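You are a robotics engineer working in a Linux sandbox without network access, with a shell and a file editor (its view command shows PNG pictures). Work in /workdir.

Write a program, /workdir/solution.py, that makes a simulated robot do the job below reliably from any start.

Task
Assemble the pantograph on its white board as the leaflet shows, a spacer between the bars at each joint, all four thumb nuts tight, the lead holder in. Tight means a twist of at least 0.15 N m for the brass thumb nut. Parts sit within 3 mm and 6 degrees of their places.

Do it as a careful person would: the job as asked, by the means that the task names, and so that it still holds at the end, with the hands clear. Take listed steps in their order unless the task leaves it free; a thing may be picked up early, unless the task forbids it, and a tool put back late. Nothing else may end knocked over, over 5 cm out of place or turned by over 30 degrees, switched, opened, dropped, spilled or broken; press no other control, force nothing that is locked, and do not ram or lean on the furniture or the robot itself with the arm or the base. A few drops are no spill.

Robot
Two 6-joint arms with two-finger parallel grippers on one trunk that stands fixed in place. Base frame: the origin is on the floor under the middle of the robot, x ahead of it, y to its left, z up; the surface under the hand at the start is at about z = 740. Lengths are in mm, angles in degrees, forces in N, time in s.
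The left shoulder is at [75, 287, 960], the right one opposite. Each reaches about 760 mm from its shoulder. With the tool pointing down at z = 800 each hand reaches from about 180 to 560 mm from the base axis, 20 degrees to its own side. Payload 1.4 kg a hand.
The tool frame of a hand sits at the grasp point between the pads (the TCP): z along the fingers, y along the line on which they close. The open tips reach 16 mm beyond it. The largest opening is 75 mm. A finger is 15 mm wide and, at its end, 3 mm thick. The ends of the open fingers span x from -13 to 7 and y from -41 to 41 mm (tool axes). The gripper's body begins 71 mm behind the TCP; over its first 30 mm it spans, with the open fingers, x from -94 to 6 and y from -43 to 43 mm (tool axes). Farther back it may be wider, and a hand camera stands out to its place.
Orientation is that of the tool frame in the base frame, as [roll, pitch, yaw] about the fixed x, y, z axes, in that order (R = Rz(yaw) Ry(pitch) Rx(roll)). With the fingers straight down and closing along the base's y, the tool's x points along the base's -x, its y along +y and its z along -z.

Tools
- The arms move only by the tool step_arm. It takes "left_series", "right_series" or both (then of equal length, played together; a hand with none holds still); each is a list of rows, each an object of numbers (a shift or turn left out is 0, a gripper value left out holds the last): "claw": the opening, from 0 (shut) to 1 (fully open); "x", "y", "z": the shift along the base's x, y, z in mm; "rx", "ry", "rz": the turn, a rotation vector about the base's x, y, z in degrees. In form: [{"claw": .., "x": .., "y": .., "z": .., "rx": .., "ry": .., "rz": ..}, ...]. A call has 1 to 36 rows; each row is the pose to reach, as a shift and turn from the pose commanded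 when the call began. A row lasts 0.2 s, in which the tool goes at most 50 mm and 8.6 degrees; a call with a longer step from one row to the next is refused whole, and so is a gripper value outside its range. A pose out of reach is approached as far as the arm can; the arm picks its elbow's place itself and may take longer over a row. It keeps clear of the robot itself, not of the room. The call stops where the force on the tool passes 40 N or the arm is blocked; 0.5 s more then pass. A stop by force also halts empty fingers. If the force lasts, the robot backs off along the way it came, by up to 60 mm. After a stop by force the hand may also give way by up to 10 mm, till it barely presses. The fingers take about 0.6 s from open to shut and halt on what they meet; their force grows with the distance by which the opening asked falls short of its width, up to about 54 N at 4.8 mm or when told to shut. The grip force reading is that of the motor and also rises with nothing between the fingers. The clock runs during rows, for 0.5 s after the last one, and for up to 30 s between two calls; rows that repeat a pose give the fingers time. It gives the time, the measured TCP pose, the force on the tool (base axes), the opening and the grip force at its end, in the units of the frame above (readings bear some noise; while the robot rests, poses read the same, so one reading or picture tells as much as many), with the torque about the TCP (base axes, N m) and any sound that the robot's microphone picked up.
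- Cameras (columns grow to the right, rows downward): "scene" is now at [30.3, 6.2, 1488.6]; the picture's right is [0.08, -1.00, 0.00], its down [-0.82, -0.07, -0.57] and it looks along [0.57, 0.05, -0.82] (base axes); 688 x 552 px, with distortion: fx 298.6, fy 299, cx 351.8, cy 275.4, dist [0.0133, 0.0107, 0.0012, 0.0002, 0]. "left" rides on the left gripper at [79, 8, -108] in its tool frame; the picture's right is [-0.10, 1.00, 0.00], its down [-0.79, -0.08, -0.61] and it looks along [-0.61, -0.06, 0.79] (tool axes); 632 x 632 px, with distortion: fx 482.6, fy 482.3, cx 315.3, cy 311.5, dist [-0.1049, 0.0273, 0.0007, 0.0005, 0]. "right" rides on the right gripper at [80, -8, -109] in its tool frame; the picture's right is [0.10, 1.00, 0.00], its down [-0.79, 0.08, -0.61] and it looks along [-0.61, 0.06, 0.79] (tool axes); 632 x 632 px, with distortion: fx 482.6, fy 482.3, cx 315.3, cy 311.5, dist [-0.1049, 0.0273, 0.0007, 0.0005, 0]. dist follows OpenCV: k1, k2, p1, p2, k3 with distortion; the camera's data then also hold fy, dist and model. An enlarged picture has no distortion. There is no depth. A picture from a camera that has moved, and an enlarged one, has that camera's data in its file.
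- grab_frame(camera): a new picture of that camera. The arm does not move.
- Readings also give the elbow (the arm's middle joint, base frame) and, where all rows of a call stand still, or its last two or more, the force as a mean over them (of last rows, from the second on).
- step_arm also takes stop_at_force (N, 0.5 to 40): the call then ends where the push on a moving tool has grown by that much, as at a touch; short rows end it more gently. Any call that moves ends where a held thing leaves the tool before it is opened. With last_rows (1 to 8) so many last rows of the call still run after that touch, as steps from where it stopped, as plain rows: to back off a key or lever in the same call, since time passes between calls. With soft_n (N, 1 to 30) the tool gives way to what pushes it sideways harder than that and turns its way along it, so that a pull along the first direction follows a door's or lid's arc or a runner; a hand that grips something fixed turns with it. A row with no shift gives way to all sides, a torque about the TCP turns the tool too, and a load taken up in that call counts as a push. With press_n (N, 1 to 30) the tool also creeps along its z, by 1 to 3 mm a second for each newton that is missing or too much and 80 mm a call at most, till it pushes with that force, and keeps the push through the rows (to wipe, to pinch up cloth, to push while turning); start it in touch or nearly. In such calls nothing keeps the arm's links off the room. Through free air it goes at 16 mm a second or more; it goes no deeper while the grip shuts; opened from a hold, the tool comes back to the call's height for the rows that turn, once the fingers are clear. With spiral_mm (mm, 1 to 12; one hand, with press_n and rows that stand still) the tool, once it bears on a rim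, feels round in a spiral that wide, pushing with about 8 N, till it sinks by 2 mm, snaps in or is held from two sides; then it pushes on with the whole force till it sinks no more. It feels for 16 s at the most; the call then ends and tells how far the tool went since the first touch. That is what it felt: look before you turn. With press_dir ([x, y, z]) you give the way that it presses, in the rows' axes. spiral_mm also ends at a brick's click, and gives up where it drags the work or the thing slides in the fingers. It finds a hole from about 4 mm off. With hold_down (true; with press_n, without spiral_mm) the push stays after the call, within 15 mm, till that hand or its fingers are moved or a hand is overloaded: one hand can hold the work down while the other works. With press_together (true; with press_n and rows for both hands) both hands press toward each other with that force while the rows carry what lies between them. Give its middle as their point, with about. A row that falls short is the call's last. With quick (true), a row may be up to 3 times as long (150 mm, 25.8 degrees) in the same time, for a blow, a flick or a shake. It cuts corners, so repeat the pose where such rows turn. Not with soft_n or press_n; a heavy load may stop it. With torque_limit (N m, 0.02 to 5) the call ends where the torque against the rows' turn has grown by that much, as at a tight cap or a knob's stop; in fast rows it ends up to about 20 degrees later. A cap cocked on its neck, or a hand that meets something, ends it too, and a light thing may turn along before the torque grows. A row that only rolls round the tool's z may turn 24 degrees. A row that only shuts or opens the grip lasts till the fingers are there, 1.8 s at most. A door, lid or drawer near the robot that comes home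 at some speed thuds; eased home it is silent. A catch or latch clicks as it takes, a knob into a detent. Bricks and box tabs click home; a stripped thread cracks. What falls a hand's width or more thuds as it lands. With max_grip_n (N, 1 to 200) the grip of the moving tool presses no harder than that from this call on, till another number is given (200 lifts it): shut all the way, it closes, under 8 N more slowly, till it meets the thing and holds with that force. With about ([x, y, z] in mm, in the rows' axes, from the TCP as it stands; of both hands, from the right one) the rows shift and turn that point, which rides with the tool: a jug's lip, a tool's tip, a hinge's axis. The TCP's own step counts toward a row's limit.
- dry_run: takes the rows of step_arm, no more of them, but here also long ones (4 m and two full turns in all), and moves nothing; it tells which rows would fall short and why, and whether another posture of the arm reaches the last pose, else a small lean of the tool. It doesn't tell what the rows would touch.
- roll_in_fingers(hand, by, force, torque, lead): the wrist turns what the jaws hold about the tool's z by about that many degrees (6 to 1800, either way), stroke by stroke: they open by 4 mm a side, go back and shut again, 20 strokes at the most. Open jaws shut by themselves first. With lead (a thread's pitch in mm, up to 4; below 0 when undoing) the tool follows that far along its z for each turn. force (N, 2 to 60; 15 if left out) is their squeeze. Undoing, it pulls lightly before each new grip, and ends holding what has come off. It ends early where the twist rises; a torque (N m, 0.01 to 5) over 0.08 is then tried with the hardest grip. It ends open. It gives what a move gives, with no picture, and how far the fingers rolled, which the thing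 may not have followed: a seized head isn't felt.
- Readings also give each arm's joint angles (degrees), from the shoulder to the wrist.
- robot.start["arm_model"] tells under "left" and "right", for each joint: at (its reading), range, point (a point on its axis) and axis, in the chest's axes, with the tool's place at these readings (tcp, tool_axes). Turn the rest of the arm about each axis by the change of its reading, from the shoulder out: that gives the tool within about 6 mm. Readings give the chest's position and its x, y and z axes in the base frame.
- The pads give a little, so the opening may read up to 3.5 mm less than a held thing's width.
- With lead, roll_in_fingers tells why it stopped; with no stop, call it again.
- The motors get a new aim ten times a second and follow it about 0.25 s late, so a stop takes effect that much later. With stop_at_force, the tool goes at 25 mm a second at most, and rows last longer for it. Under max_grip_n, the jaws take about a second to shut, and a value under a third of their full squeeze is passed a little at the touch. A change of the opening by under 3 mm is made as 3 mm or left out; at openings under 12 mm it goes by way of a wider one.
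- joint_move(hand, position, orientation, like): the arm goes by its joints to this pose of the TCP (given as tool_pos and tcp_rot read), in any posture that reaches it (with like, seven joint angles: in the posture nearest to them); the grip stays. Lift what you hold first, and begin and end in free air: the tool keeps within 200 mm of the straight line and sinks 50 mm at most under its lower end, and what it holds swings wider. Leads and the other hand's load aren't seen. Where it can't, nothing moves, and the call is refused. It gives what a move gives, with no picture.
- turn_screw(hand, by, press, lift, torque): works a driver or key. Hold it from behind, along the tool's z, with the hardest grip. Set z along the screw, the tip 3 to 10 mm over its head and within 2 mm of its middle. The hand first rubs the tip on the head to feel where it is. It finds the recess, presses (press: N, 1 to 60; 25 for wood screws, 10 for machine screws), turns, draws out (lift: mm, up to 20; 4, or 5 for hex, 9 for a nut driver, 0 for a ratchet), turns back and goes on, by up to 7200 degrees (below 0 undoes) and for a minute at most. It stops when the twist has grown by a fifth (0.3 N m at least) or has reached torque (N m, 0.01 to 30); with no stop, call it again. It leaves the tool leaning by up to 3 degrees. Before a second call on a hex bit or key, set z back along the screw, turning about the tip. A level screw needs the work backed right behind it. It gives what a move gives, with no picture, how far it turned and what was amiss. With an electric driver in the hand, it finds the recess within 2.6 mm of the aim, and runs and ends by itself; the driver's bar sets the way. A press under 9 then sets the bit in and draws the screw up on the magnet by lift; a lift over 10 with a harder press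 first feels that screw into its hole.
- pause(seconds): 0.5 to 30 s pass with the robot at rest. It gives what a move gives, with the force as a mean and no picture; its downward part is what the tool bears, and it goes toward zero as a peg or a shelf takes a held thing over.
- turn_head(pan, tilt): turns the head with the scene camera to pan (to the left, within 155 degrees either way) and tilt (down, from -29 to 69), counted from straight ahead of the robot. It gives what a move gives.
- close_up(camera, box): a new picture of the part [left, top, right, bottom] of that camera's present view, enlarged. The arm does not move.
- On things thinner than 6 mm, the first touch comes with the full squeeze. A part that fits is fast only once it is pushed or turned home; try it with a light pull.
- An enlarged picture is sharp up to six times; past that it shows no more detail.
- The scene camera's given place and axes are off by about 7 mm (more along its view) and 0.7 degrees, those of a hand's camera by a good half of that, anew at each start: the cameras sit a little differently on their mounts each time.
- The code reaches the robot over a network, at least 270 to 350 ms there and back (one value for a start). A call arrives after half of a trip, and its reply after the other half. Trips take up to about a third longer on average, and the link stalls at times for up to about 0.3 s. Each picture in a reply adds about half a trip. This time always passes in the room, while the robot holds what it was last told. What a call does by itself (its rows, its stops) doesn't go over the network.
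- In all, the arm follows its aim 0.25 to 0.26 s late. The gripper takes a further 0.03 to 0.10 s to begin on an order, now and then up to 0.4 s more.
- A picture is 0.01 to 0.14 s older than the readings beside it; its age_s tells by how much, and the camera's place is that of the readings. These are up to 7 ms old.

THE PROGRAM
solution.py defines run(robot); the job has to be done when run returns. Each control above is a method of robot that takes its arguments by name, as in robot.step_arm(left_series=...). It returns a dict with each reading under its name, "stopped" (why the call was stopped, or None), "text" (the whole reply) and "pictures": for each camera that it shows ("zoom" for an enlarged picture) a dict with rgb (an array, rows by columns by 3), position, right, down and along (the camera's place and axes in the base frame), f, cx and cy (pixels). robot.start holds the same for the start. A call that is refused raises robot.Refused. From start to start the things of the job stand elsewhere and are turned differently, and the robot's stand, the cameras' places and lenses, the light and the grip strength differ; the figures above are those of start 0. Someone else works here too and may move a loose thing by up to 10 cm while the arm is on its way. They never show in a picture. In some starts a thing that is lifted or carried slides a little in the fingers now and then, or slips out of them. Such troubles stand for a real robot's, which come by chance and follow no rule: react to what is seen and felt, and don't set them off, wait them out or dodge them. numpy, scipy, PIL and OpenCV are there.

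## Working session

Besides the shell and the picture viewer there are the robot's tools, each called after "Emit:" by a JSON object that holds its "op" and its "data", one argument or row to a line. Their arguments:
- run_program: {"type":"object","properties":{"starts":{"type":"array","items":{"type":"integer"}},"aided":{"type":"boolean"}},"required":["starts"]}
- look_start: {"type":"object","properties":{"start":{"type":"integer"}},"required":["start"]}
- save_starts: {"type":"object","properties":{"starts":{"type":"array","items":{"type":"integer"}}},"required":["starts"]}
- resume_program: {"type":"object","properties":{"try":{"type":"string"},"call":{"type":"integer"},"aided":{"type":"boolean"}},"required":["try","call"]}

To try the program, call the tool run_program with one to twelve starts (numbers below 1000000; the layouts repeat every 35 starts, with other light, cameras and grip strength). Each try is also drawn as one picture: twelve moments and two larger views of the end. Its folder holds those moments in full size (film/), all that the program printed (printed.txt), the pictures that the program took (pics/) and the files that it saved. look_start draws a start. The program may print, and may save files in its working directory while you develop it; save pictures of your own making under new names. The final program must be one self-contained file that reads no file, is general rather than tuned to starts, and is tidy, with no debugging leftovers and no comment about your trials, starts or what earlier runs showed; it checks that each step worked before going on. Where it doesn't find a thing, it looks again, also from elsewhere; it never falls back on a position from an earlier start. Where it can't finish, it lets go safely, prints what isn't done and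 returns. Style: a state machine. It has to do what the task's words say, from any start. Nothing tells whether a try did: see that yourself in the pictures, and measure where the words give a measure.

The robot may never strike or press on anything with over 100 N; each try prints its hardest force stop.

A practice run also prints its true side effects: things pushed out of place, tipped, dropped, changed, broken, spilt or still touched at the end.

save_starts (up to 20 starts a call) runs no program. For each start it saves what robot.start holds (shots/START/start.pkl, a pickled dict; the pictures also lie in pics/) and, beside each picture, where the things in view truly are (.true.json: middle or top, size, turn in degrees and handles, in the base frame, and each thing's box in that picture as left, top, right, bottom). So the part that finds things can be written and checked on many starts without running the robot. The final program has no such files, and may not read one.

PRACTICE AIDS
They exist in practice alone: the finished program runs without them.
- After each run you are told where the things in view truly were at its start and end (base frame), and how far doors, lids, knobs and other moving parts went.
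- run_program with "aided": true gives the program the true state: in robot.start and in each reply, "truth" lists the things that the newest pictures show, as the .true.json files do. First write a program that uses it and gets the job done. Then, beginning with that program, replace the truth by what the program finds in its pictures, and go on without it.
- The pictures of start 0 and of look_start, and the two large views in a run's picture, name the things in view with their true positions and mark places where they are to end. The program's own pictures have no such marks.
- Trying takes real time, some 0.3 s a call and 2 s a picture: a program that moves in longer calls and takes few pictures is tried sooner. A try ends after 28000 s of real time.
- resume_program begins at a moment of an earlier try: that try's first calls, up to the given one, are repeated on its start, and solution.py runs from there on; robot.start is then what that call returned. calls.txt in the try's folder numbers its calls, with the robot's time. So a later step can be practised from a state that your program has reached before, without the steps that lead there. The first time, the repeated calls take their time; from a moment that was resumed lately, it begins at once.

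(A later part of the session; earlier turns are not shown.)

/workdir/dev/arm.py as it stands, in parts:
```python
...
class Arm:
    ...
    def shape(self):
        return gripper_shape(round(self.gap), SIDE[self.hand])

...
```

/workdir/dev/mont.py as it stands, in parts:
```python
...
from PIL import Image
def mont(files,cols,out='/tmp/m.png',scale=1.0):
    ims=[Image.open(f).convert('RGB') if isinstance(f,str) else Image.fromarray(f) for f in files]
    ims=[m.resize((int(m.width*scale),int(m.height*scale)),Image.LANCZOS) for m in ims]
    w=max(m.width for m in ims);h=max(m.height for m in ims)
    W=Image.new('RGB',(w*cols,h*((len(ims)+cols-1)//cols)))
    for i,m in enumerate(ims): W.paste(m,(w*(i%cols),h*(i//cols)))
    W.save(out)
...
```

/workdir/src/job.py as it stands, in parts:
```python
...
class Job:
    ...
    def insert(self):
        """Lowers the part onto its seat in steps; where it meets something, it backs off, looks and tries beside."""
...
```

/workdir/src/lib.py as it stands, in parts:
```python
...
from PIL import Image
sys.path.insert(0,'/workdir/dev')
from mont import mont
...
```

```bash
cd /workdir; grep -v "settle \|  seen" runs/021_start31/log.txt | cut -c1-230 | head -130
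```

```text
[0 0s] == SURVEY real 0 cpu 2
[5 10s] board 0.9 935 [ 0.4 -0.7 -4.  -0.1  0.3 -0.1]
[8 10s] == CALIBRATE real 54 cpu 30
[13 50s] left mount [-1.   5.5 -4.3 -0.2 -0.1 -0.3] 0.88 300
[15 54s] left sight [-5.7  9.  -3.4  1.5  0.4  0.9] [0.1 0.1 0.1 0.  0.  0. ] 0.91 623
[17 58s] left sight [-0.9 -0.7  0.  -0.1  0.2 -0. ] [0.1 0.1 0.1 0.  0.  0. ] 0.95 597
[19 64s] left sight [ 1.4 -1.9 -0.  -0.3 -0.2  0.1] [0.1 0.1 0.1 0.  0.1 0. ] 0.96 588
[21 69s] left sight [-1.  -0.6 -0.7  0.   0.2 -0.1] [0.1 0.1 0.1 0.  0.  0. ] 0.97 777
[23 73s] left sight [-0.5  0.1 -0.2  0.2  0.1 -0. ] [0.1 0.1 0.1 0.  0.  0. ] 0.95 766
[25 78s] left sight [ 0.2  0.8 -0.1 -0.1 -0.   0.1] [0.1 0.1 0.1 0.  0.  0. ] 0.95 665
[27 82s] left sight [ 0.2  0.4 -0.5  0.3  0.1 -0.1] [0.1 0.1 0.1 0.1 0.1 0. ] 0.92 596
[29 89s] left sight [-0.1  1.2 -0.2 -0.2  0.2  0. ] [0.1 0.1 0.1 0.1 0.1 0. ] 0.9 442
[29 89s] left error [-5.1  1.6 -0.4  0.1 -0.9  0.2 -0.2 -0.1  0.4  0.3  1.2  0.4  0.   0.   0.1  0.5  0.3  0.  -0.1  0.3 -0.1 -0.1 -0.  -0. ] {'scene': array([144., 146., 140.]), 'left': array([148. , 146. , 138.2])}
[35 108s] right mount [ 3.5 -1.3  0.7  0.3 -0.1  0. ] 0.98 300
[37 112s] right sight [-5.9 -1.5 -6.1 -0.5  3.5  0.5] [0.1 0.1 0.1 0.  0.  0. ] 0.91 713
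[39 117s] right sight [-0.6 -2.4  0.6  0.1  0.  -0.1] [0.1 0.1 0.1 0.1 0.1 0. ] 0.95 588
[41 123s] right sight [-0.8  1.7 -0.1  0.  -0.   0.2] [0.1 0.1 0.1 0.1 0.1 0. ] 0.93 478
[43 127s] right sight [-1.5  0.8 -0.6 -0.   0.   0.3] [0.1 0.1 0.1 0.  0.  0. ] 0.96 856
[45 131s] right sight [-0.4  0.7  0.5  0.1  0.   0.2] [0.1 0.1 0.1 0.  0.  0. ] 1.0 667
[47 136s] right sight [ 0.2 -1.8 -0.1 -0.2 -0.  -0.2] [0.1 0.1 0.1 0.  0.1 0. ] 0.91 738
[49 140s] right sight [-0.4 -0.5 -0.4  0.1  0.2 -0.1] [0.1 0.1 0.1 0.1 0.  0. ] 0.88 590
[51 147s] right sight [-0.3 -0.5 -0.5 -0.1 -0.1  0.2] [0.1 0.1 0.1 0.  0.  0. ] 0.97 681
[51 147s] right error [ 6.8  0.  -1.6  0.1 -1.   0.1  0.1  0.8 -0.3  2.3 -1.8  0.   0.   0.   0.1  0.3  0.5  0.   1.   1.1 -0.5 -0.1  0.  -0.1] {'scene': array([144., 146., 140.]), 'left': array([148. , 146. , 138.2]), 'right': ar
[54 156s] board 0.91 935 [-1.6 -1.2 -0.  -0.   0.  -0.1]
[54 156s] == CHOOSE real 228 cpu 59
[54 156s] == FETCH real 229 cpu 60
[54 156s] FETCH green pencil socket in the pencil pocket right cost 0.21 at [ 539.1 -260.2  763. ] lean 0.24 width 14
[56 170s] loose green pencil socket [-1.   1.6  0.4  0.1  0.3 -0.5] 0.92 247 truth [541.0, -270.0, 769.0] tilt 0 yaw -135.0 d [-1.6  1.8  0.9] mytilt 0.1
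[59 175s]    settled [ 0.5 -0.3 -0.1  0.1  0.1  0.1] lag [ 0.3 -0.5  1.4  0.1  0.1  0.2]
[60 176s] gripped 12.8 [ 0.6 -0.3 -0.   0.1 -0.   0.1]
[62 179s] load green pencil socket [-1.5  0.2  0.9  0.7  0.1 -0.1] 0.88 351 truth [541.0, -270.0, 888.0] tilt 0 yaw -134.0 d [-1.1  1.6  0.2] mytilt 0.6
[62 179s] == INSERT real 248 cpu 61
[62 179s] INSERT green pencil socket in the pencil pocket lean 0.69
[64 184s] board [-1.1  1.5  0.   0.   0.   0. ] 0.9 452
[65 184s] load green pencil socket [ 0.2 -0.   0.1 -0.1 -0.4 -0.3] 0.95 353 truth [350.0, -37.0, 825.0] tilt 0 yaw -88.0 d [-0.1 -0.3  0.2] mytilt 0.2
[67 188s] board [-0.6  0.2 -0.5 -0.   0.   0.1] 0.97 294
[68 188s] load green pencil socket [ 0.2 -0.  -0.3 -0.1  0.1 -0.2] 0.86 356 truth [349.0, -36.0, 786.0] tilt 0 yaw -88.0 d [-0.1  0.3 -0.8] mytilt 0.2
[74 198s]    settled [-0.2  0.2 -0.2 -0.2  0.  -0.1] lag [ 0.3 -0.8 -0.4 -0.2  0.2 -0.2]
[75 200s]   step (0, 0) 0.0 over -0.25 off [ 0.1 -0.1 -0.3 -0.3 -0.2 -0.1] F[1.5, 1.1, 6.7] T[-0.14, -0.01, -0.04] gap 12.8
[78 204s] == CHECK real 290 cpu 63
[79 204s] mounted green pencil socket [ 0.7  0.2  1.7 -0.9 -2.2 -0.3] 0.78 516 truth [349.0, -34.0, 770.0] tilt 0 yaw -88.0 d [ 0.2 -0.3  2.2] mytilt 2.4
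[79 204s] == CHOOSE real 292 cpu 64
[79 204s] == FETCH real 293 cpu 65
[79 204s] FETCH red tracer pivot in the tracer pocket right cost 0.12 at [ 510.4 -188.   758. ] lean 9.74 width 6
[81 211s] loose red tracer pivot [ 0.2 -0.1 -2.2  0.1  0.2  0.1] 0.8 304 truth [513.0, -197.0, 772.0] tilt 0 yaw 107.0 d [ 1.3 -2.2 -1.7] mytilt 0.2
[83 216s]    settled [-0.3 -0.7  1.  -0.1 -0.2 -0.3] lag [-0.3 -0.8  1.  -0.1 -0.2 -0.3]
[84 217s] gripped 4.2 [-0.2 -0.1  0.7 -0.1 -0.2  0.1]
[86 219s] load red tracer pivot [ 1.5  0.2 -1.7  0.5 -3.   2.5] 0.83 289 truth [516.0, -197.0, 891.0] tilt 0 yaw 107.0 d [ 0.3 -3.  -0.2] mytilt 2.8
[86 219s] == INSERT real 314 cpu 66
[86 219s] INSERT red tracer pivot in the tracer pocket lean 6.97
[88 225s] board [ 2.3 -2.6 -0.2 -0.1 -0.1 -0.2] 0.93 570
[89 225s] load red tracer pivot [-0.  -0.   0.3 -0.2 -0.3  0.2] 0.87 291 truth [345.0, 90.0, 829.0] tilt 3 yaw 93.0 d [-0.8 -0.3 -0.4] mytilt 0.4
[91 229s] board [ 0.4 -0.4 -0.1 -0.1 -0.1  0. ] 0.96 368
[92 229s] load red tracer pivot [-1.4  0.8 -0.   2.5  5.1 -0.6] 0.81 285 truth [348.0, 89.0, 788.0] tilt 3 yaw 93.0 d [-1.1  0.7 -0. ] mytilt 5.6
[95 235s]    settled [-0.3  0.3  0.9  0.1 -0.   0.2] lag [ 0.6 -0.3 -1.1 -0.1 -0.  -0.1]
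[96 238s]   step (0, 0) 0.0 over 5.2 off [-0.2  0.7  5.2  0.3 -0.2  0.3] F[-0.1, 1.1, 9.8] T[-0.12, -0.07, 0.0] gap 4.2
[98 239s] board [-0.9  1.6  0.3  0.1 -0.   0.1] 0.98 361
[99 239s] load red tracer pivot [-0.1  0.   0.3  0.1  0.2  0.1] 0.84 286 truth [348.0, 85.0, 782.0] tilt 3 yaw 93.0 d [-1.1  0.9  0.1] mytilt 0.2
[102 245s]    settled [ 0.4  0.2 -0.2 -0.1 -0.   0.1] lag [ 1.2  0.5  0.1 -0.2 -0.4  0.1]
[103 247s]   step (0, 0) 0.0 over -0.55 off [-1.  -1.5 -0.6 -0.1  0.3 -0.1] F[-0.2, 0.3, 5.4] T[-0.1, 0.02, -0.02] gap 4.2
[106 252s] == CHECK real 369 cpu 69
[107 252s] mounted red tracer pivot [ 0.8  0.7  0.5  1.8 -0.1 -0.3] 0.76 446 truth [345.0, 87.0, 773.0] tilt 0 yaw 93.0 d [0.8 0.  1. ] mytilt 1.8
[107 252s] == CHOOSE real 372 cpu 70
[107 252s] == FETCH real 373 cpu 71
[107 252s] FETCH black pivot in the top pocket left cost 0.73 at [479.5 -93.2 758. ] lean 28.24 width 6
[110 268s] loose black pivot [ 0.4 -0.9  0.1 -0.1 -0.  -3.2] 0.86 449 truth [483.0, -102.0, 772.0] tilt 0 yaw 136.0 d [ 0.4 -1.4  0.6] mytilt 0.3
[113 274s]    settled [-0.2  0.1 -1.4 -0.1  0.1 -0.1] lag [ 0.  -0.  -0.4  0.1  0.2  0.2]
[114 275s] gripped 4.2 [-0.2 -0.  -1.3 -0.1  0.1  0. ]
[116 277s] load black pivot [-1.1  0.5 -0.7  1.6  2.  -0.1] 0.88 293 truth [482.0, -101.0, 825.0] tilt 0 yaw 136.0 d [ 1.3 -1.4  1.3] mytilt 2.4
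[116 277s] == INSERT real 404 cpu 72
[116 277s] INSERT black pivot in the top pocket lean 30.01
[118 281s] board [ 2.   1.   0.1 -0.  -0.1 -0. ] 1.0 828
[119 281s] load black pivot [ 0.4 -0.  -0.3 -0.3  0.9  0.1] 0.84 296 truth [523.0, 92.0, 826.0] tilt 2 yaw -177.0 d [-0.6 -0.5  0.5] mytilt 1.3
[121 285s] board [ 3.2 -1.  -2.6  0.2 -0.9  0.1] 0.94 635
[122 285s] load black pivot [-0.6  0.   0.8 -0.2 -0.9 -0.6] 0.88 291 truth [526.0, 93.0, 788.0] tilt 3 yaw -177.0 d [-3.   1.6 -0.4] mytilt 0.8
[124 290s]    settled [ 0.3 -0.1  0.4  0.   0.1  0.1] lag [ 0.8 -1.4  0.8  0.1  0.   0.1]
[125 292s]   step (0, 0) 0.0 over 5.88 off [ 1.2  0.7  5.9  0.2 -0.4  0.1] F[-7.1, 3.4, 16.2] T[-0.04, 0.08, 0.0] gap 4.2
[127 293s] board [-3.7  1.1  0.4  0.   0.1 -0.1] 0.98 564
[128 293s] load black pivot [ 0.9  0.  -1.5  0.2  0.4  0.1] 0.87 298 truth [530.0, 93.0, 779.0] tilt 3 yaw -177.0 d [-0.7 -0.2  1.4] mytilt 1.0
[134 303s]    settled [-0.3  0.1 -1.4 -0.3 -0.1  0.2] lag [-1.3  0.4 -1.4 -0.1  0.3 -0. ]
[135 306s]   step (0, 0) 0.0 over 4.43 off [ 2.1 -1.2  4.4 -0.4 -0.5  0.1] F[-3.2, 0.9, 12.2] T[-0.01, 0.12, -0.04] gap 4.2
[137 307s] board [ 0.2 -0.6  0.7 -0.   0.1  0. ] 0.99 552
[138 307s] load black pivot [ 0.  -0.  -0.1 -0.1 -0.1 -0. ] 0.89 298 truth [526.0, 93.0, 780.0] tilt 2 yaw -177.0 d [-0.5  0.6  1.4] mytilt 0.2
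[139 311s]    settled [ 0.  -0.1  0.7 -0.2 -0.2  0.1] lag [ 0.  -0.1  0.7 -0.2 -0.2  0.1]
[140 313s]   step (1.2, 0) 0.0 over 4.46 off [ 2.6 -0.7  4.4 -0.2 -0.5  0.2] F[-3.1, 1.9, 9.3] T[0.0, 0.11, -0.07] gap 4.2
[142 314s] board [ 0.1  0.4  0.8 -0.   0.1 -0.1] 0.99 557
[143 314s] load black pivot [-0.   0.  -0.  -0.1  0.1 -0.1] 0.88 298 truth [527.0, 94.0, 780.0] tilt 2 yaw -177.0 d [-1.3 -0.2  1.7] mytilt 0.0
[149 324s]    settled [-0.5  0.3 -0.3 -0.1 -0.1  0. ] lag [-1.9  1.1 -1.4  0.   0.1  0.2]
[150 327s]   step (-1.2, 0) 0.0 over 4.57 off [ 2.6 -1.   4.6 -0.4 -0.9  0.1] F[-2.5, 0.9, 9.1] T[0.01, 0.13, -0.01] gap 4.2
[152 328s] board [ 0.  -0.1  0.7 -0.   0.1  0.1] 0.99 558
[153 328s] load black pivot [-0.  -0.1  0.7 -0.7 -2.2 -0.1] 0.87 295 truth [526.0, 94.0, 781.0] tilt 2 yaw -177.0 d [-0.   0.   0.1] mytilt 2.4
[155 333s]    settled [-0.2  0.1 -0.5  0.2  0.1  0.1] lag [ 0.6  0.5 -0.2  0.2  0.1  0.3]
[156 335s]   step (0, 1) 0.0 over 3.01 off [-0.3  1.3  3.   0.1  0.   0.1] F[-4.2, 1.6, 9.8] T[-0.06, 0.01, -0.03] gap 4.2
[158 336s] board [-1.2 -0.4  1.5  0.   0.3 -0. ] 1.0 565
[159 336s] load black pivot [ 0.8 -0.1 -0.3  0.6  4.9  0.1] 0.78 302 truth [525.0, 95.0, 780.0] tilt 1 yaw -177.0 d [-1.  -0.2  1. ] mytilt 5.4
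[162 342s]    settled [ 0.5  0.1  0.1 -0.1 -0.1  0.1] lag [-0.6  0.5 -0.9 -0.2  0.4 -0. ]
[163 345s]   step (0, -1) 0.0 over 3.13 off [ 1.1 -0.7  3.1 -0.  -0.4  0.1] F[-3.4, 1.3, 9.0] T[0.03, 0.05, -0.03] gap 4.2
[165 346s] board [ 0.4 -1.2  0.7  0.   0.  -0.2] 0.99 559
[166 346s] load black pivot [-1.7  0.3  1.2 -0.3 -3.2 -0.7] 0.87 293 truth [526.0, 94.0, 782.0] tilt 5 yaw -176.0 d [ 1.1 -0.2  0.6] mytilt 3.1
[167 349s]    settled [-0.4 -0.3  0.8  0.1 -0.4  0. ] lag [-0.4 -0.3  0.8  0.1 -0.4  0. ]
[168 352s]   step (2.3, 0) 0.0 over 4.18 off [ 4.4 -1.8  4.2  0.  -0.4 -0. ] F[-4.8, 1.6, 10.2] T[-0.03, 0.17, -0.05] gap 4.2
[170 353s] board [ 1.2  0.8  0.4  0.1 -0.   0.4] 0.95 570
[171 353s] load black pivot [ 1.   0.  -1.6  0.3  0.2  0.1] 0.89 298 truth [526.0, 91.0, 782.0] tilt 2 yaw -177.0 d [-1.6  1.   1.2] mytilt 0.5
[172 356s]    settled [-0.  -0.2 -0.6  0.2  0.3 -0.3] lag [-0.1 -0.2 -0.6  0.2  0.3 -0.3]
[173 358s]   step (-2.3, 0) 0.0 over 0.36 off [-2.6  0.6  0.4  0.1  0.  -0.3] F[-1.7, -0.2, 8.1] T[-0.03, 0.15, -0.02] gap 4.2
[176 362s] == CHECK real 571 cpu 81
[177 362s] mounted black pivot [-0.6  1.1  0.4  0.4  0.6 -0.5] 0.71 449 truth [525.0, 94.0, 773.0] tilt 0 yaw -177.0 d [-0.4  0.3  0.9] mytilt 0.8
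[177 362s] == CHOOSE real 573 cpu 81
[177 362s] == FETCH real 573 cpu 81
[177 362s] FETCH black pivot in the left pocket left cost 0.76 at [ 411.3 -160.1  758. ] lean 28.3 width 6
[179 367s] loose black pivot [ 0.2 -1.1 -0.3  0.1  0.  -3.2] 0.86 448 truth [414.0, -168.0, 772.0] tilt 0 yaw 128.0 d [-3.  -1.2  0.2] mytilt 0.2
[181 371s]    settled [-0.4  0.4  1.4 -0.1 -0.2  0.1] lag [-0.3  0.4  1.4 -0.1 -0.2  0.1]
[182 373s] gripped 4.2 [-0.4  0.5  1.4 -0.  -0.3  0.2]
[184 374s] load black pivot [-0.8  0.7 -0.6  1.6  2.  -0.1] 0.87 308 truth [414.0, -169.0, 828.0] tilt 0 yaw 128.0 d [-1.2 -0.9  0.9] mytilt 2.2
[184 374s] == INSERT real 589 cpu 82
[184 374s] INSERT black pivot in the left pocket lean 30.05
[186 379s] board [-1.2  0.9 -0.3  0.1 -0.  -0.1] 0.94 774
[187 379s] load black pivot [-0.1 -0.1  0.3 -0.1 -0.1  0. ] 0.86 310 truth [432.0, 150.0, 826.0] tilt 2 yaw -177.0 d [ 1.2  0.  -0.1] mytilt 0.3
[189 383s] board [ 0.  -0.5 -0.1  0.1 -0.  -0.1] 0.96 653
[190 383s] load black pivot [-0.1 -0.   0.2 -0.2 -0.1 -0.1] 0.92 308 truth [432.0, 151.0, 788.0] tilt 2 yaw -177.0 d [ 0.5  0.5 -0.4] mytilt 0.2
[192 387s]    settled [-0.1  0.   0.4  0.1  0.2  0.2] lag [-0.8  0.4  0.7  0.2  0.3  0.4]
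[193 390s]   step (0, 0) 0.0 over -0.37 off [ 0.2  0.1 -0.4  0.2  0.3 -0.3] F[-3.1, 0.6, 10.1] T[-0.01, 0.25, -0.01] gap 4.2
[196 394s] == CHECK real 618 cpu 84
[197 394s] mounted black pivot [ 2.5 -0.7 -2.1  0.6  1.8  1.3] 0.75 448 truth [433.0, 151.0, 773.0] tilt 0 yaw -177.0 d [ 3.1 -0.6 -1.6] mytilt 1.9
[197 394s] == CHOOSE real 620 cpu 84
[197 394s] == FETCH real 649 cpu 114
[197 394s] FETCH black pivot in the right pocket right cost 10.24 at [ 255.3 -281.1  759. ] lean 0.14 width 20
[200 436s] loose black pivot [-0.1 -2.2  1.1  0.1  0.6 -1.8] 0.52 381 truth [257.0, -288.0, 772.0] tilt 0 yaw 164.0 d [ -6.  -15.5 -11.9] mytilt 89.9
[202 438s] == CHOOSE real 685 cpu 117
[202 438s] == FETCH real 686 cpu 117
```

View /workdir/runs/021_start31/film.png

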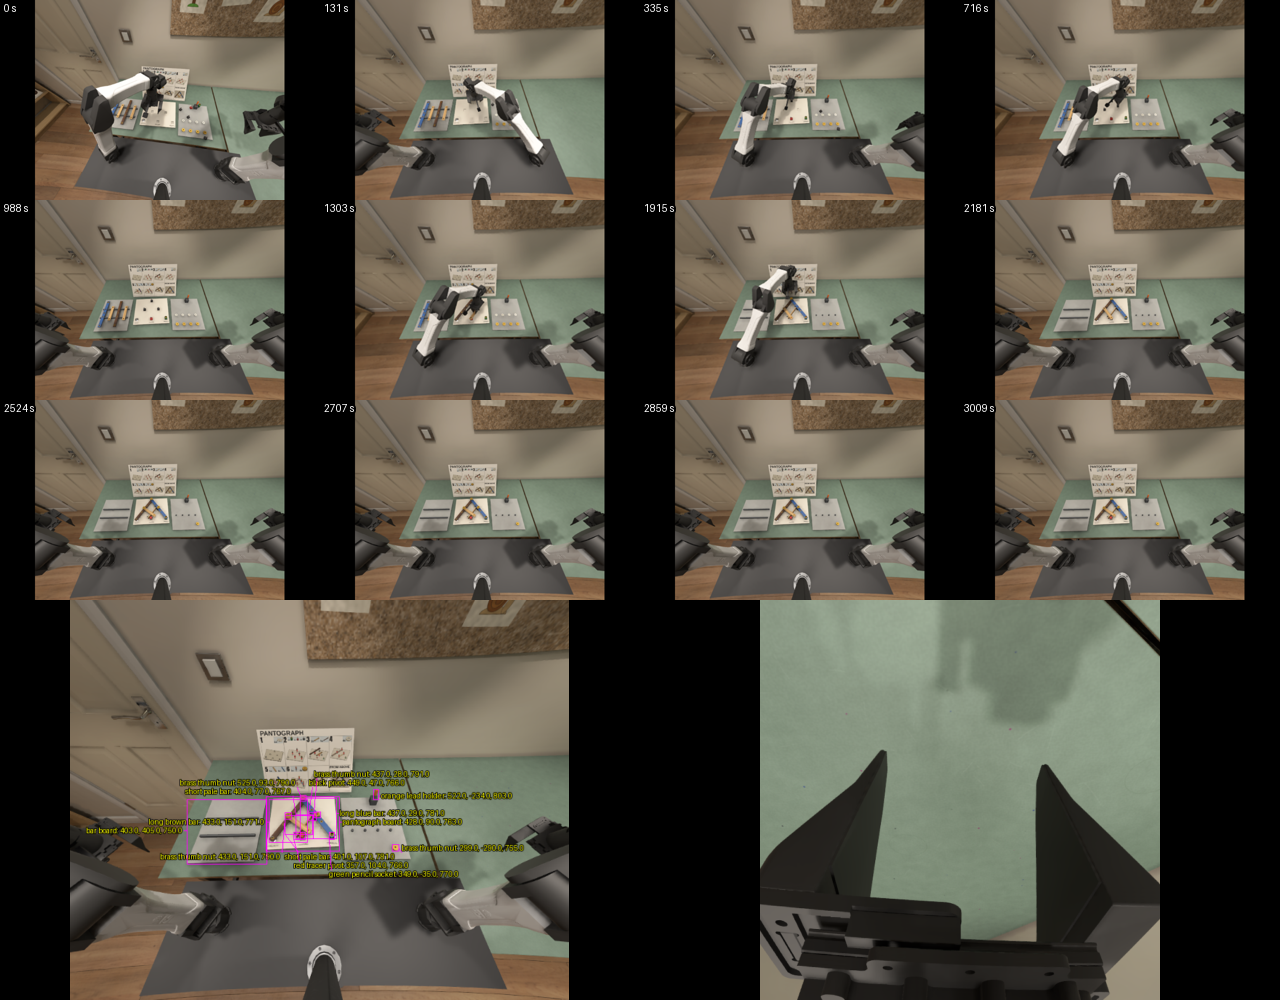

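```bash
cd /workdir; grep  "mounted\|TROUBLE\|FETCH .* cost\|TEXT\|TIGHTEN .* joint\|loose" runs/021_start31/log.txt | sed 's/truth //; s/ in the / /; s/ on the / /' | cut -c1-190 | sed -n '16,135p'
```

```text
[204 445s] loose black pivot [-2.6 -0.7  2.2  0.9 -0.9 -0.7] 0.85 423 [257.0, -288.0, 772.0] tilt 0 yaw 164.0 d [-4.9 -1.6  2.8] mytilt 1.1
[222 472s] mounted black pivot [-2.   2.1  2.4  0.4  0.5  0.1] 0.82 443 [438.0, 29.0, 773.0] tilt 0 yaw 92.0 d [-2.8  2.2  2.9] mytilt 0.6
[225 474s] mounted black pivot [-1.1  0.9  3.3  1.   1.  -0.2] 0.82 443 [438.0, 29.0, 773.0] tilt 0 yaw 92.0 d [-1.6  0.8  3.8] mytilt 1.4
[225 474s] TROUBLE CHECK the black pivot does not sit in its place
[231 483s] FETCH black pivot right pocket left cost 0.11 at [428.8  37.3 765. ] lean 9.9 width 6
[233 511s] loose black pivot [ 5.3 -1.4 -9.   0.3  0.1 -1. ] 0.89 444 [438.0, 29.0, 773.0] tilt 0 yaw 92.0 d [ 1.2 -1.4 -2.5] mytilt 0.4
[233 511s] FETCH black pivot right pocket left cost 0.11 at [434.   35.9 756. ] lean 9.64 width 6
[235 513s] loose black pivot [ 0.7  0.8 -0.3  0.1  0.4  0.1] 0.89 444 [438.0, 29.0, 773.0] tilt 0 yaw 92.0 d [ 2.  -0.7 -2.8] mytilt 0.7
[254 539s] mounted black pivot [ 2.4 -0.9 -2.7  0.5  0.5 -0. ] 0.84 445 [438.0, 29.0, 773.0] tilt 0 yaw 92.0 d [ 1.8 -0.7 -2.2] mytilt 0.7
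[257 541s] mounted black pivot [ 1.4 -1.7 -3.   0.4  0.7 -0.2] 0.82 445 [438.0, 29.0, 773.0] tilt 0 yaw 92.0 d [ 0.9 -1.5 -2.5] mytilt 0.7
[257 541s] TROUBLE CHECK the black pivot does not sit in its place
[263 549s] FETCH black pivot right pocket left cost 0.11 at [433.3  35.  755.8] lean 9.24 width 6
[265 576s] loose black pivot [ 0.8  1.5  0.1 -0.   0.1  0.5] 0.89 445 [438.0, 29.0, 773.0] tilt 0 yaw 92.0 d [ 1.5 -0.7 -2.6] mytilt 0.8
[285 604s] mounted black pivot [ 2.8 -2.1 -3.5 -0.2 -0.1  0.2] 0.81 446 [437.0, 29.0, 773.0] tilt 0 yaw 92.0 d [ 2.9 -1.6 -3. ] mytilt 0.2
[288 606s] mounted black pivot [ 1.6 -1.8 -3.1  0.5  0.5  0.1] 0.86 446 [437.0, 29.0, 773.0] tilt 0 yaw 92.0 d [ 2.  -1.7 -2.6] mytilt 0.7
[288 606s] TROUBLE CHECK the black pivot does not sit in its place
[294 614s] FETCH black pivot right pocket left cost 0.11 at [433.7  35.  755.5] lean 9.32 width 6
[296 642s] loose black pivot [0.1 0.7 0.9 0.  0.  0.3] 0.87 446 [437.0, 29.0, 773.0] tilt 0 yaw 92.0 d [ 2.1 -1.6 -2.1] mytilt 0.7
[317 670s] mounted black pivot [ 1.9 -1.8 -2.8  0.1  0.5  0. ] 0.76 446 [437.0, 29.0, 773.0] tilt 0 yaw 92.0 d [ 2.3 -1.5 -2.3] mytilt 0.5
[320 672s] mounted black pivot [ 1.8 -1.4 -3.6  0.5  0.4  0. ] 0.85 446 [437.0, 29.0, 773.0] tilt 0 yaw 92.0 d [ 2.1 -1.3 -3.1] mytilt 0.6
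[320 672s] TROUBLE CHECK the black pivot does not sit in its place
[326 680s] FETCH black pivot right pocket left cost 0.11 at [434.1  36.  755.5] lean 9.39 width 6
[328 707s] loose black pivot [ 0.1 -0.   0.1  0.1 -0.1 -0. ] 0.87 446 [437.0, 29.0, 773.0] tilt 0 yaw 92.0 d [ 2.5 -1.4 -2.9] mytilt 0.6
[346 732s] mounted black pivot [ 2.1 -1.7 -2.5  0.5  0.5  0.2] 0.82 445 [438.0, 29.0, 773.0] tilt 0 yaw 92.0 d [ 1.5 -1.5 -2.1] mytilt 0.7
[349 734s] mounted black pivot [ 1.7 -1.5 -3.1  0.4  0.7 -0.2] 0.85 446 [438.0, 29.0, 773.0] tilt 0 yaw 92.0 d [ 1.2 -1.3 -2.6] mytilt 0.7
[349 734s] TROUBLE CHECK the black pivot does not sit in its place
[355 742s] FETCH black pivot right pocket left cost 0.11 at [434.1  35.9 755.9] lean 9.3 width 6
[357 775s] loose black pivot [-0.1 -0.3  0.2  0.1  0.1  0.1] 0.89 444 [438.0, 29.0, 773.0] tilt 0 yaw 92.0 d [ 1.3 -1.7 -2.4] mytilt 0.9
[376 801s] mounted black pivot [ 1.4 -1.8 -2.6  0.2  0.6  0.3] 0.77 446 [437.0, 29.0, 773.0] tilt 0 yaw 92.0 d [ 1.9 -1.5 -2.1] mytilt 0.7
[379 803s] mounted black pivot [ 1.7 -1.4 -3.5  0.4  0.3 -0.1] 0.86 446 [437.0, 29.0, 773.0] tilt 0 yaw 92.0 d [ 2.  -1.3 -3. ] mytilt 0.5
[379 803s] TROUBLE CHECK the black pivot does not sit in its place
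[385 811s] FETCH black pivot right pocket right cost 10.21 at [428.1  37.  767.6] lean 10.82 width 20
[387 859s] loose black pivot [-2.9 -1.8  1.2  0.9 -3.5 -3. ] 0.55 343 [437.0, 29.0, 773.0] tilt 0 yaw 92.0 d [ 7.4 -1.5 -0.8] mytilt 76.4
[389 862s] TROUBLE FETCH the black pivot is not where it was
[395 871s] FETCH black pivot right pocket left cost 0.12 at [429.2  37.3 765.2] lean 11.15 width 6
[397 903s] loose black pivot [ 3.2 -1.4 -7.1  0.6 -0.2  3.2] 0.73 446 [437.0, 29.0, 773.0] tilt 0 yaw 92.0 d [ 0.4 -1.2 -0.4] mytilt 1.0
[397 903s] TROUBLE FETCH the black pivot is not where it was
[404 911s] FETCH black pivot right pocket left cost 0.34 at [427.1  37.4 768.5] lean 21.28 width 6
[406 941s] loose black pivot [ 3.4  0.8 -0.6 -2.1  1.4 -0.7] 0.52 377 [437.0, 29.0, 773.0] tilt 0 yaw 92.0 d [-6.2  0.6  8.6] mytilt 19.6
[408 944s] TROUBLE FETCH the black pivot is not where it was
[414 952s] FETCH black pivot right pocket left cost 0.11 at [428.3  37.8 765. ] lean 9.94 width 6
[416 980s] loose black pivot [ 5.  -2.2 -8.8 -0.2  0.1  4. ] 0.74 446 [437.0, 29.0, 773.0] tilt 0 yaw 92.0 d [ 1.5 -1.6 -2.3] mytilt 0.2
[416 980s] TROUBLE FETCH the black pivot is not where it was
[423 988s] FETCH black pivot right pocket left cost 0.11 at [433.3  35.6 756.2] lean 9.97 width 6
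[425 1015s] loose black pivot [ 0.6  0.8 -0.5  0.5  0.4  0.1] 0.8 445 [437.0, 29.0, 773.0] tilt 0 yaw 92.0 d [ 2.2 -1.  -2.8] mytilt 0.7
[444 1040s] mounted black pivot [ 3.1 -2.8 -4.4 -0.7 -0.6 -0.2] 0.78 446 [437.0, 30.0, 773.0] tilt 0 yaw 92.0 d [ 3.  -3.1 -3.9] mytilt 0.9
[447 1042s] mounted black pivot [ 1.8 -2.2 -3.9  0.3  0.5  0.1] 0.83 446 [437.0, 30.0, 773.0] tilt 0 yaw 92.0 d [ 2.2 -2.9 -3.4] mytilt 0.6
[447 1042s] TROUBLE CHECK the black pivot does not sit in its place
[453 1050s] FETCH black pivot right pocket left cost 0.11 at [434.2  35.3 754.7] lean 9.42 width 6
[455 1076s] loose black pivot [-0.3  0.7  0.3  0.   0.1  0.1] 0.87 444 [437.0, 30.0, 773.0] tilt 0 yaw 92.0 d [ 2.2 -2.3 -3.5] mytilt 0.7
[473 1101s] mounted black pivot [ 2.2 -2.7 -3.4 -0.7 -0.2 -0.1] 0.77 446 [437.0, 30.0, 773.0] tilt 0 yaw 92.0 d [ 2.3 -3.1 -2.9] mytilt 0.7
[476 1104s] mounted black pivot [ 1.6 -1.9 -3.9  0.3  0.5  0.1] 0.85 446 [437.0, 30.0, 773.0] tilt 0 yaw 92.0 d [ 2.  -2.7 -3.4] mytilt 0.6
[476 1104s] TROUBLE CHECK the black pivot does not sit in its place
[482 1111s] FETCH black pivot right pocket left cost 0.11 at [433.7  34.8 754.8] lean 9.39 width 6
[484 1138s] loose black pivot [ 0.7  0.7  0.4 -0.1 -0.2  0.1] 0.85 444 [437.0, 30.0, 773.0] tilt 0 yaw 92.0 d [ 2.6 -2.7 -3.4] mytilt 0.4
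[503 1164s] mounted black pivot [ 2.1  0.1 -3.2  0.5  0.6 -0.5] 0.8 445 [437.0, 30.0, 773.0] tilt 0 yaw 92.0 d [ 2.5 -0.7 -2.7] mytilt 0.8
[506 1167s] mounted black pivot [ 1.3 -1.5 -3.3  0.   0.6  0. ] 0.77 446 [437.0, 30.0, 773.0] tilt 0 yaw 92.0 d [ 1.8 -2.2 -2.8] mytilt 0.6
[506 1167s] TROUBLE CHECK the black pivot does not sit in its place
[512 1175s] FETCH black pivot right pocket left cost 0.11 at [434.1  36.1 755.4] lean 9.55 width 6
[514 1203s] loose black pivot [ 0.5  0.3 -0.5 -0.  -0.1 -0.1] 0.78 445 [437.0, 30.0, 773.0] tilt 0 yaw 92.0 d [ 2.9 -1.9 -3.6] mytilt 0.5
[532 1228s] mounted black pivot [ 1.6 -0.9 -2.6  0.5  0.6  0. ] 0.8 446 [437.0, 29.0, 773.0] tilt 0 yaw 92.0 d [ 2.  -0.8 -2.1] mytilt 0.8
[535 1230s] mounted black pivot [ 1.1 -0.2 -1.4  0.4 -0.5  0. ] 0.65 446 [437.0, 29.0, 773.0] tilt 0 yaw 92.0 d [ 1.  -0.1 -0.9] mytilt 0.6
[535 1230s] FETCH long brown bar from anchor to top left cost 0.09 at [393.4 382.8 765.8] lean 0.39 width 22
[537 1236s] loose long brown bar [-0.5  0.1  1.3  0.  -0.2  0.1] 1.0 431 [403.0, 375.0, 764.0] tilt 0 yaw 0.0 d [-0.4  0.6  1.2] mytilt 0.4
[560 1274s] mounted long brown bar [ 0.   0.   0.6  0.7 -0.  -0.1] 0.95 422 [433.0, 152.0, 771.0] tilt 0 yaw -32.0 d [-0.1 -0.8  0.6] mytilt 0.7
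[560 1274s] FETCH short pale bar from tracer to right left cost 0.05 at [393.9 324.8 766.2] lean 0.71 width 22
[562 1278s] loose short pale bar [ 0.1  0.7  0.4 -0.  -0.3  0.2] 0.96 441 [403.0, 317.0, 764.0] tilt 0 yaw 0.0 d [0.8 0.5 0.6] mytilt 0.7
[585 1315s] mounted short pale bar [-0.2 -0.7  0.7 -0.2  0.2  0. ] 0.96 407 [391.0, 59.0, 771.0] tilt 0 yaw -32.0 d [-0.5 -1.3  0.7] mytilt 0.3
[585 1315s] FETCH spacer top joint left cost 0.36 at [ 374.6 -117.3  760. ] lean 20.09 width 20
[587 1320s] loose spacer [-0.7 -1.   0.7  0.   0.3 10. ] 0.95 235 [378.0, -125.0, 759.0] tilt 0 yaw -90.0 d [-1.1 -1.6  0.8] mytilt 0.1
[606 1350s] mounted spacer [ 0.  -1.1  1.2  0.  -0.1  0.1] 0.93 204 [525.0, 93.0, 776.0] tilt 0 yaw -37.0 d [-0.  -0.7  1.2] mytilt 0.1
[606 1350s] FETCH spacer left joint left cost 1.2 at [ 375.3 -172.4  760. ] lean 28.13 width 20
[608 1356s] loose spacer [ 0.2 -0.1  0.3  0.   0.3  1.7] 0.94 237 [378.0, -180.0, 759.0] tilt 0 yaw -90.0 d [-0.1 -1.   0.4] mytilt 0.1
[626 1385s] mounted spacer [-0.   0.6  0.5  0.  -0.1 -0.2] 0.96 211 [433.0, 152.0, 776.0] tilt 0 yaw -17.0 d [-0.2 -0.2  0.5] mytilt 0.1
[626 1385s] FETCH spacer right joint right cost 0.37 at [ 376.7 -282.5  760. ] lean 19.91 width 20
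[629 1398s] loose spacer [-0.6  0.1  0.4  0.1  0.2  8.4] 0.97 236 [378.0, -290.0, 759.0] tilt 0 yaw -90.0 d [-2.5 -1.7  0.4] mytilt 0.1
[658 1442s] mounted spacer [-0.4  0.1 17.8  1.9 -2.5  0. ] 0.23 224 [470.0, 68.0, 758.0] tilt 0 yaw -71.0 d [-33.4 -38.7  35.8] mytilt 3.1
[661 1444s] mounted spacer [ 0.3  0.9 -1.2  0.3  4.8  0.1] 0.23 142 [470.0, 68.0, 758.0] tilt 0 yaw -71.0 d [-32.5 -37.8  16.8] mytilt 4.8
[661 1444s] TROUBLE CHECK the spacer does not sit in its place
[667 1453s] FETCH spacer right joint right cost 0.66 at [ 376.3 -227.3  760. ] lean 9.94 width 20
[669 1478s] loose spacer [-0.2 -0.1  0.7 -0.   0.2  0.5] 0.94 235 [379.0, -235.0, 759.0] tilt 0 yaw -90.0 d [-0.9 -0.1  0.7] mytilt 0.1
[691 1512s] mounted spacer [-1.  -2.3  9.   0.5 -0.8 -0. ] 0.26 211 [425.0, 16.0, 758.0] tilt 0 yaw -128.0 d [11.1 10.9 27. ] mytilt 0.9
[694 1514s] mounted spacer [ 0.6 -0.5  1.3  1.5 -3.8  0.1] 0.23 210 [425.0, 16.0, 758.0] tilt 0 yaw -128.0 d [12.6 12.8 19.3] mytilt 4.1
[694 1514s] TROUBLE CHECK the spacer does not sit in its place
[702 1546s] FETCH spacer right joint left cost 0.63 at [417.8  20.3 760.5] lean 0.16 width 20
[705 1560s] loose spacer [ 2.2  3.2 -0.9 -0.  -0.   4.6] 0.77 105 [425.0, 16.0, 758.0] tilt 0 yaw -128.0 d [-0.  -0.6  0.6] mytilt 0.2
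[727 1591s] mounted spacer [1.4 1.2 2.4 1.7 0.1 0.3] 0.93 210 [439.0, 31.0, 778.0] tilt 2 yaw -130.0 d [-0.5 -0.5  0.4] mytilt 1.7
[734 1614s] FETCH spacer tracer joint left cost 0.58 at [461.6  77.5 759. ] lean 0.05 width 20
[737 1629s] loose spacer [ 3.5 -0.3  0.7 -0.  -0.  -0.9] 0.8 234 [470.0, 68.0, 758.0] tilt 0 yaw -71.0 d [-0.6 -0.6  0.7] mytilt 0.1
[760 1666s] mounted spacer [-0.6 -0.1  2.8  1.1 -0.3 -0. ] 0.96 210 [345.0, 88.0, 778.0] tilt 1 yaw 92.0 d [-0.5 -1.1  0.8] mytilt 1.2
[763 1668s] mounted spacer [-0.1  0.5  2.5  1.1 -0.2 -0.1] 0.95 214 [345.0, 88.0, 778.0] tilt 1 yaw 92.0 d [-0.1 -0.5  0.5] mytilt 1.2
[763 1668s] TROUBLE CHECK the spacer does not sit in its place
[769 1675s] FETCH spacer tracer joint left cost 0.02 at [333.   93.1 793. ] lean 0.1 width 20
[771 1697s] loose spacer [-2.2  0.1 -1.9  0.  -0.   4.5] 0.28 223 [345.0, 88.0, 778.0] tilt 1 yaw 92.0 d [-8.3 -1.9 12.1] mytilt 0.1
[773 1700s] FETCH spacer tracer joint left cost 0.02 at [337.5  94.2 781.3] lean 1.77 width 20
[775 1703s] loose spacer [ 1.1 -0.1 -2.1  0.1  0.5 10.9] 0.9 210 [345.0, 88.0, 778.0] tilt 1 yaw 92.0 d [-0.6 -1.1  0.2] mytilt 1.4
[787 1720s] TROUBLE FETCH the fingers missed the spacer
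[793 1726s] FETCH spacer tracer joint left cost 0.51 at [263.9  47.1 743. ] lean 0.13 width 20
[795 1750s] loose spacer [-0.1  0.7  0.1 -0.1  0.1  0.6] 0.85 233 [269.0, 41.0, 742.0] tilt 180 yaw 56.0 d [0.1 0.5 0.1] mytilt 0.1
[815 1784s] mounted spacer [ 0.3 -0.4  2.8  1.  -1.6 -0.1] 0.9 209 [346.0, 87.0, 778.0] tilt 178 yaw 178.0 d [-0.7 -0.3  0.8] mytilt 1.9
[818 1786s] mounted spacer [ 0.6  0.1  2.7  1.  -1.5  0. ] 0.91 220 [346.0, 87.0, 778.0] tilt 178 yaw 178.0 d [-0.4  0.2  0.7] mytilt 1.8
[818 1786s] FETCH short pale bar from left to tracer left cost 0.02 at [392.6 442.8 765.7] lean 0.53 width 22
[820 1793s] loose short pale bar [-0.4  0.4  1.1 -0.  -0.4  0. ] 0.96 441 [403.0, 435.0, 764.0] tilt 0 yaw 0.0 d [1.4 0.7 0.8] mytilt 0.6
[844 1830s] mounted short pale bar [-0.2  0.9  1.2 -0.3 -0.9  1. ] 0.99 413 [390.0, 119.0, 782.0] tilt 1 yaw 37.0 d [-0.4 -0.4  0.2] mytilt 1.0
[844 1830s] FETCH long blue bar from top to pencil left cost 0.89 at [391.9 500.7 765.8] lean 0.63 width 22
[846 1836s] loose long blue bar [ 0.3 -0.3  2.1 -0.1 -0.  -0. ] 1.0 445 [403.0, 493.0, 764.0] tilt 0 yaw 0.0 d [0.8 0.8 1.8] mytilt 0.6
[871 1878s] mounted long blue bar [-2.1 -0.3 -0.1 -0.2  0.1  0.1] 0.96 403 [438.0, 30.0, 781.0] tilt 0 yaw -144.0 d [ 0.6  0.8 -0.1] mytilt 0.2
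[871 1878s] FETCH thumb nut top joint left cost 0.31 at [ 295.5 -118.6  757.6] lean 10.24 width 25.0
[873 1886s] loose thumb nut [-1.5  0.6  2.   0.1  0.3 -0.9] 0.92 297 [299.0, -125.0, 755.0] tilt 0 yaw -90.0 d [-2.4  0.9  2.6] mytilt 0.1
[891 1913s] mounted thumb nut [-0.6  0.2  2.9  0.  -0.1 -0.9] 0.89 297 [525.0, 94.0, 796.0] tilt 0 yaw -26.0 d [-0.7 -0.4  3.4] mytilt 0.1
[894 1915s] mounted thumb nut [-0.7  0.2  2.9  0.  -0.2 -0.6] 0.9 296 [525.0, 94.0, 796.0] tilt 0 yaw -26.0 d [-0.8 -0.5  3.4] mytilt 0.2
[894 1915s] TIGHTEN thumb nut top joint left 57 10.0
[947 2078s] mounted thumb nut [-0.6 -0.2  2.8 -0.1 -0.3  0.4] 0.88 296 [525.0, 93.0, 790.0] tilt 0 yaw -49.0 d [-0.7  0.2  3.3] mytilt 0.3
[947 2078s] TROUBLE TIGHTEN the nut binds above its seat
[953 2085s] TIGHTEN thumb nut top joint left 57 10.0
[970 2125s] mounted thumb nut [-2.  -0.1  2.8 -0.1 -0.2 -0.7] 0.89 296 [525.0, 93.0, 790.0] tilt 0 yaw -53.0 d [-2.   0.2  3.3] mytilt 0.3
[970 2125s] TROUBLE TIGHTEN the nut binds above its seat
[976 2132s] TIGHTEN thumb nut top joint left 57 10.0
[993 2174s] mounted thumb nut [-1.6 -1.   2.9 -0.1 -0.3  0.7] 0.91 296 [525.0, 93.0, 790.0] tilt 0 yaw -57.0 d [-1.6 -0.7  3.4] mytilt 0.3
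[993 2174s] TROUBLE TIGHTEN the nut binds above its seat
```

```bash
cd /workdir; cat > src/ovs.py <<'EOF'
import sys,glob,cv2,numpy as np
sys.path.insert(0,'/workdir/dev')
run,cols,scale=sys.argv[1],int(sys.argv[2]),float(sys.argv[3])
ims=[]
for n in sys.argv[4:]:
    num=''.join(c for c in n if c.isdigit()); suf=n[len(num):]
    fs=sorted(glob.glob(f'/workdir/runs/{run}*/ov_{int(num):04d}{suf}.jpg')) or sorted(glob.glob(f'/workdir/runs/{run}*/ov_{int(num):04d}*.jpg'))
    im=cv2.imread(fs[0]); im=cv2.resize(im,(int(632*scale),int(632*scale*im.shape[0]/im.shape[1])),interpolation=cv2.INTER_AREA)
    cv2.putText(im,n,(4,16),0,0.55,(0,255,255),2); ims.append(im)
h=max(i.shape[0] for i in ims); w=ims[0].shape[1]
out=np.zeros((h*((len(ims)-1)//cols+1),w*cols,3),np.uint8)
for k,i in enumerate(ims): out[k//cols*h:k//cols*h+i.shape[0],k%cols*w:k%cols*w+w]=i
cv2.imwrite('/tmp/m.png',out)
EOF
python3 src/ovs.py 021_start31 3 0.85 894 254 122 159 121 873; ls runs/021_start31/pics | wc -l; ls runs/021_start31/pics | sed -n '1,12p'; sed -n '1,12p' runs/021_start31/calls.txt | cut -c1-150
```

```text
1026
000_left.json
000_left.png
000_right.json
000_right.png
000_scene.json
000_scene.png
005_scene.json
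005_scene.png
006_zoom.json
006_zoom.png
008_zoom.json
008_zoom.png
1 4.9 s step_arm
2 8.2 s step_arm
3 9.7 s turn_head
4 10.0 s grab_frame
5 18.3 s close_up
6 20.8 s close_up
7 22.6 s close_up
8 23.5 s close_up
9 45.2 s step_arm
10 46.9 s step_arm
11 47.3 s close_up
12 49.5 s step_arm
```

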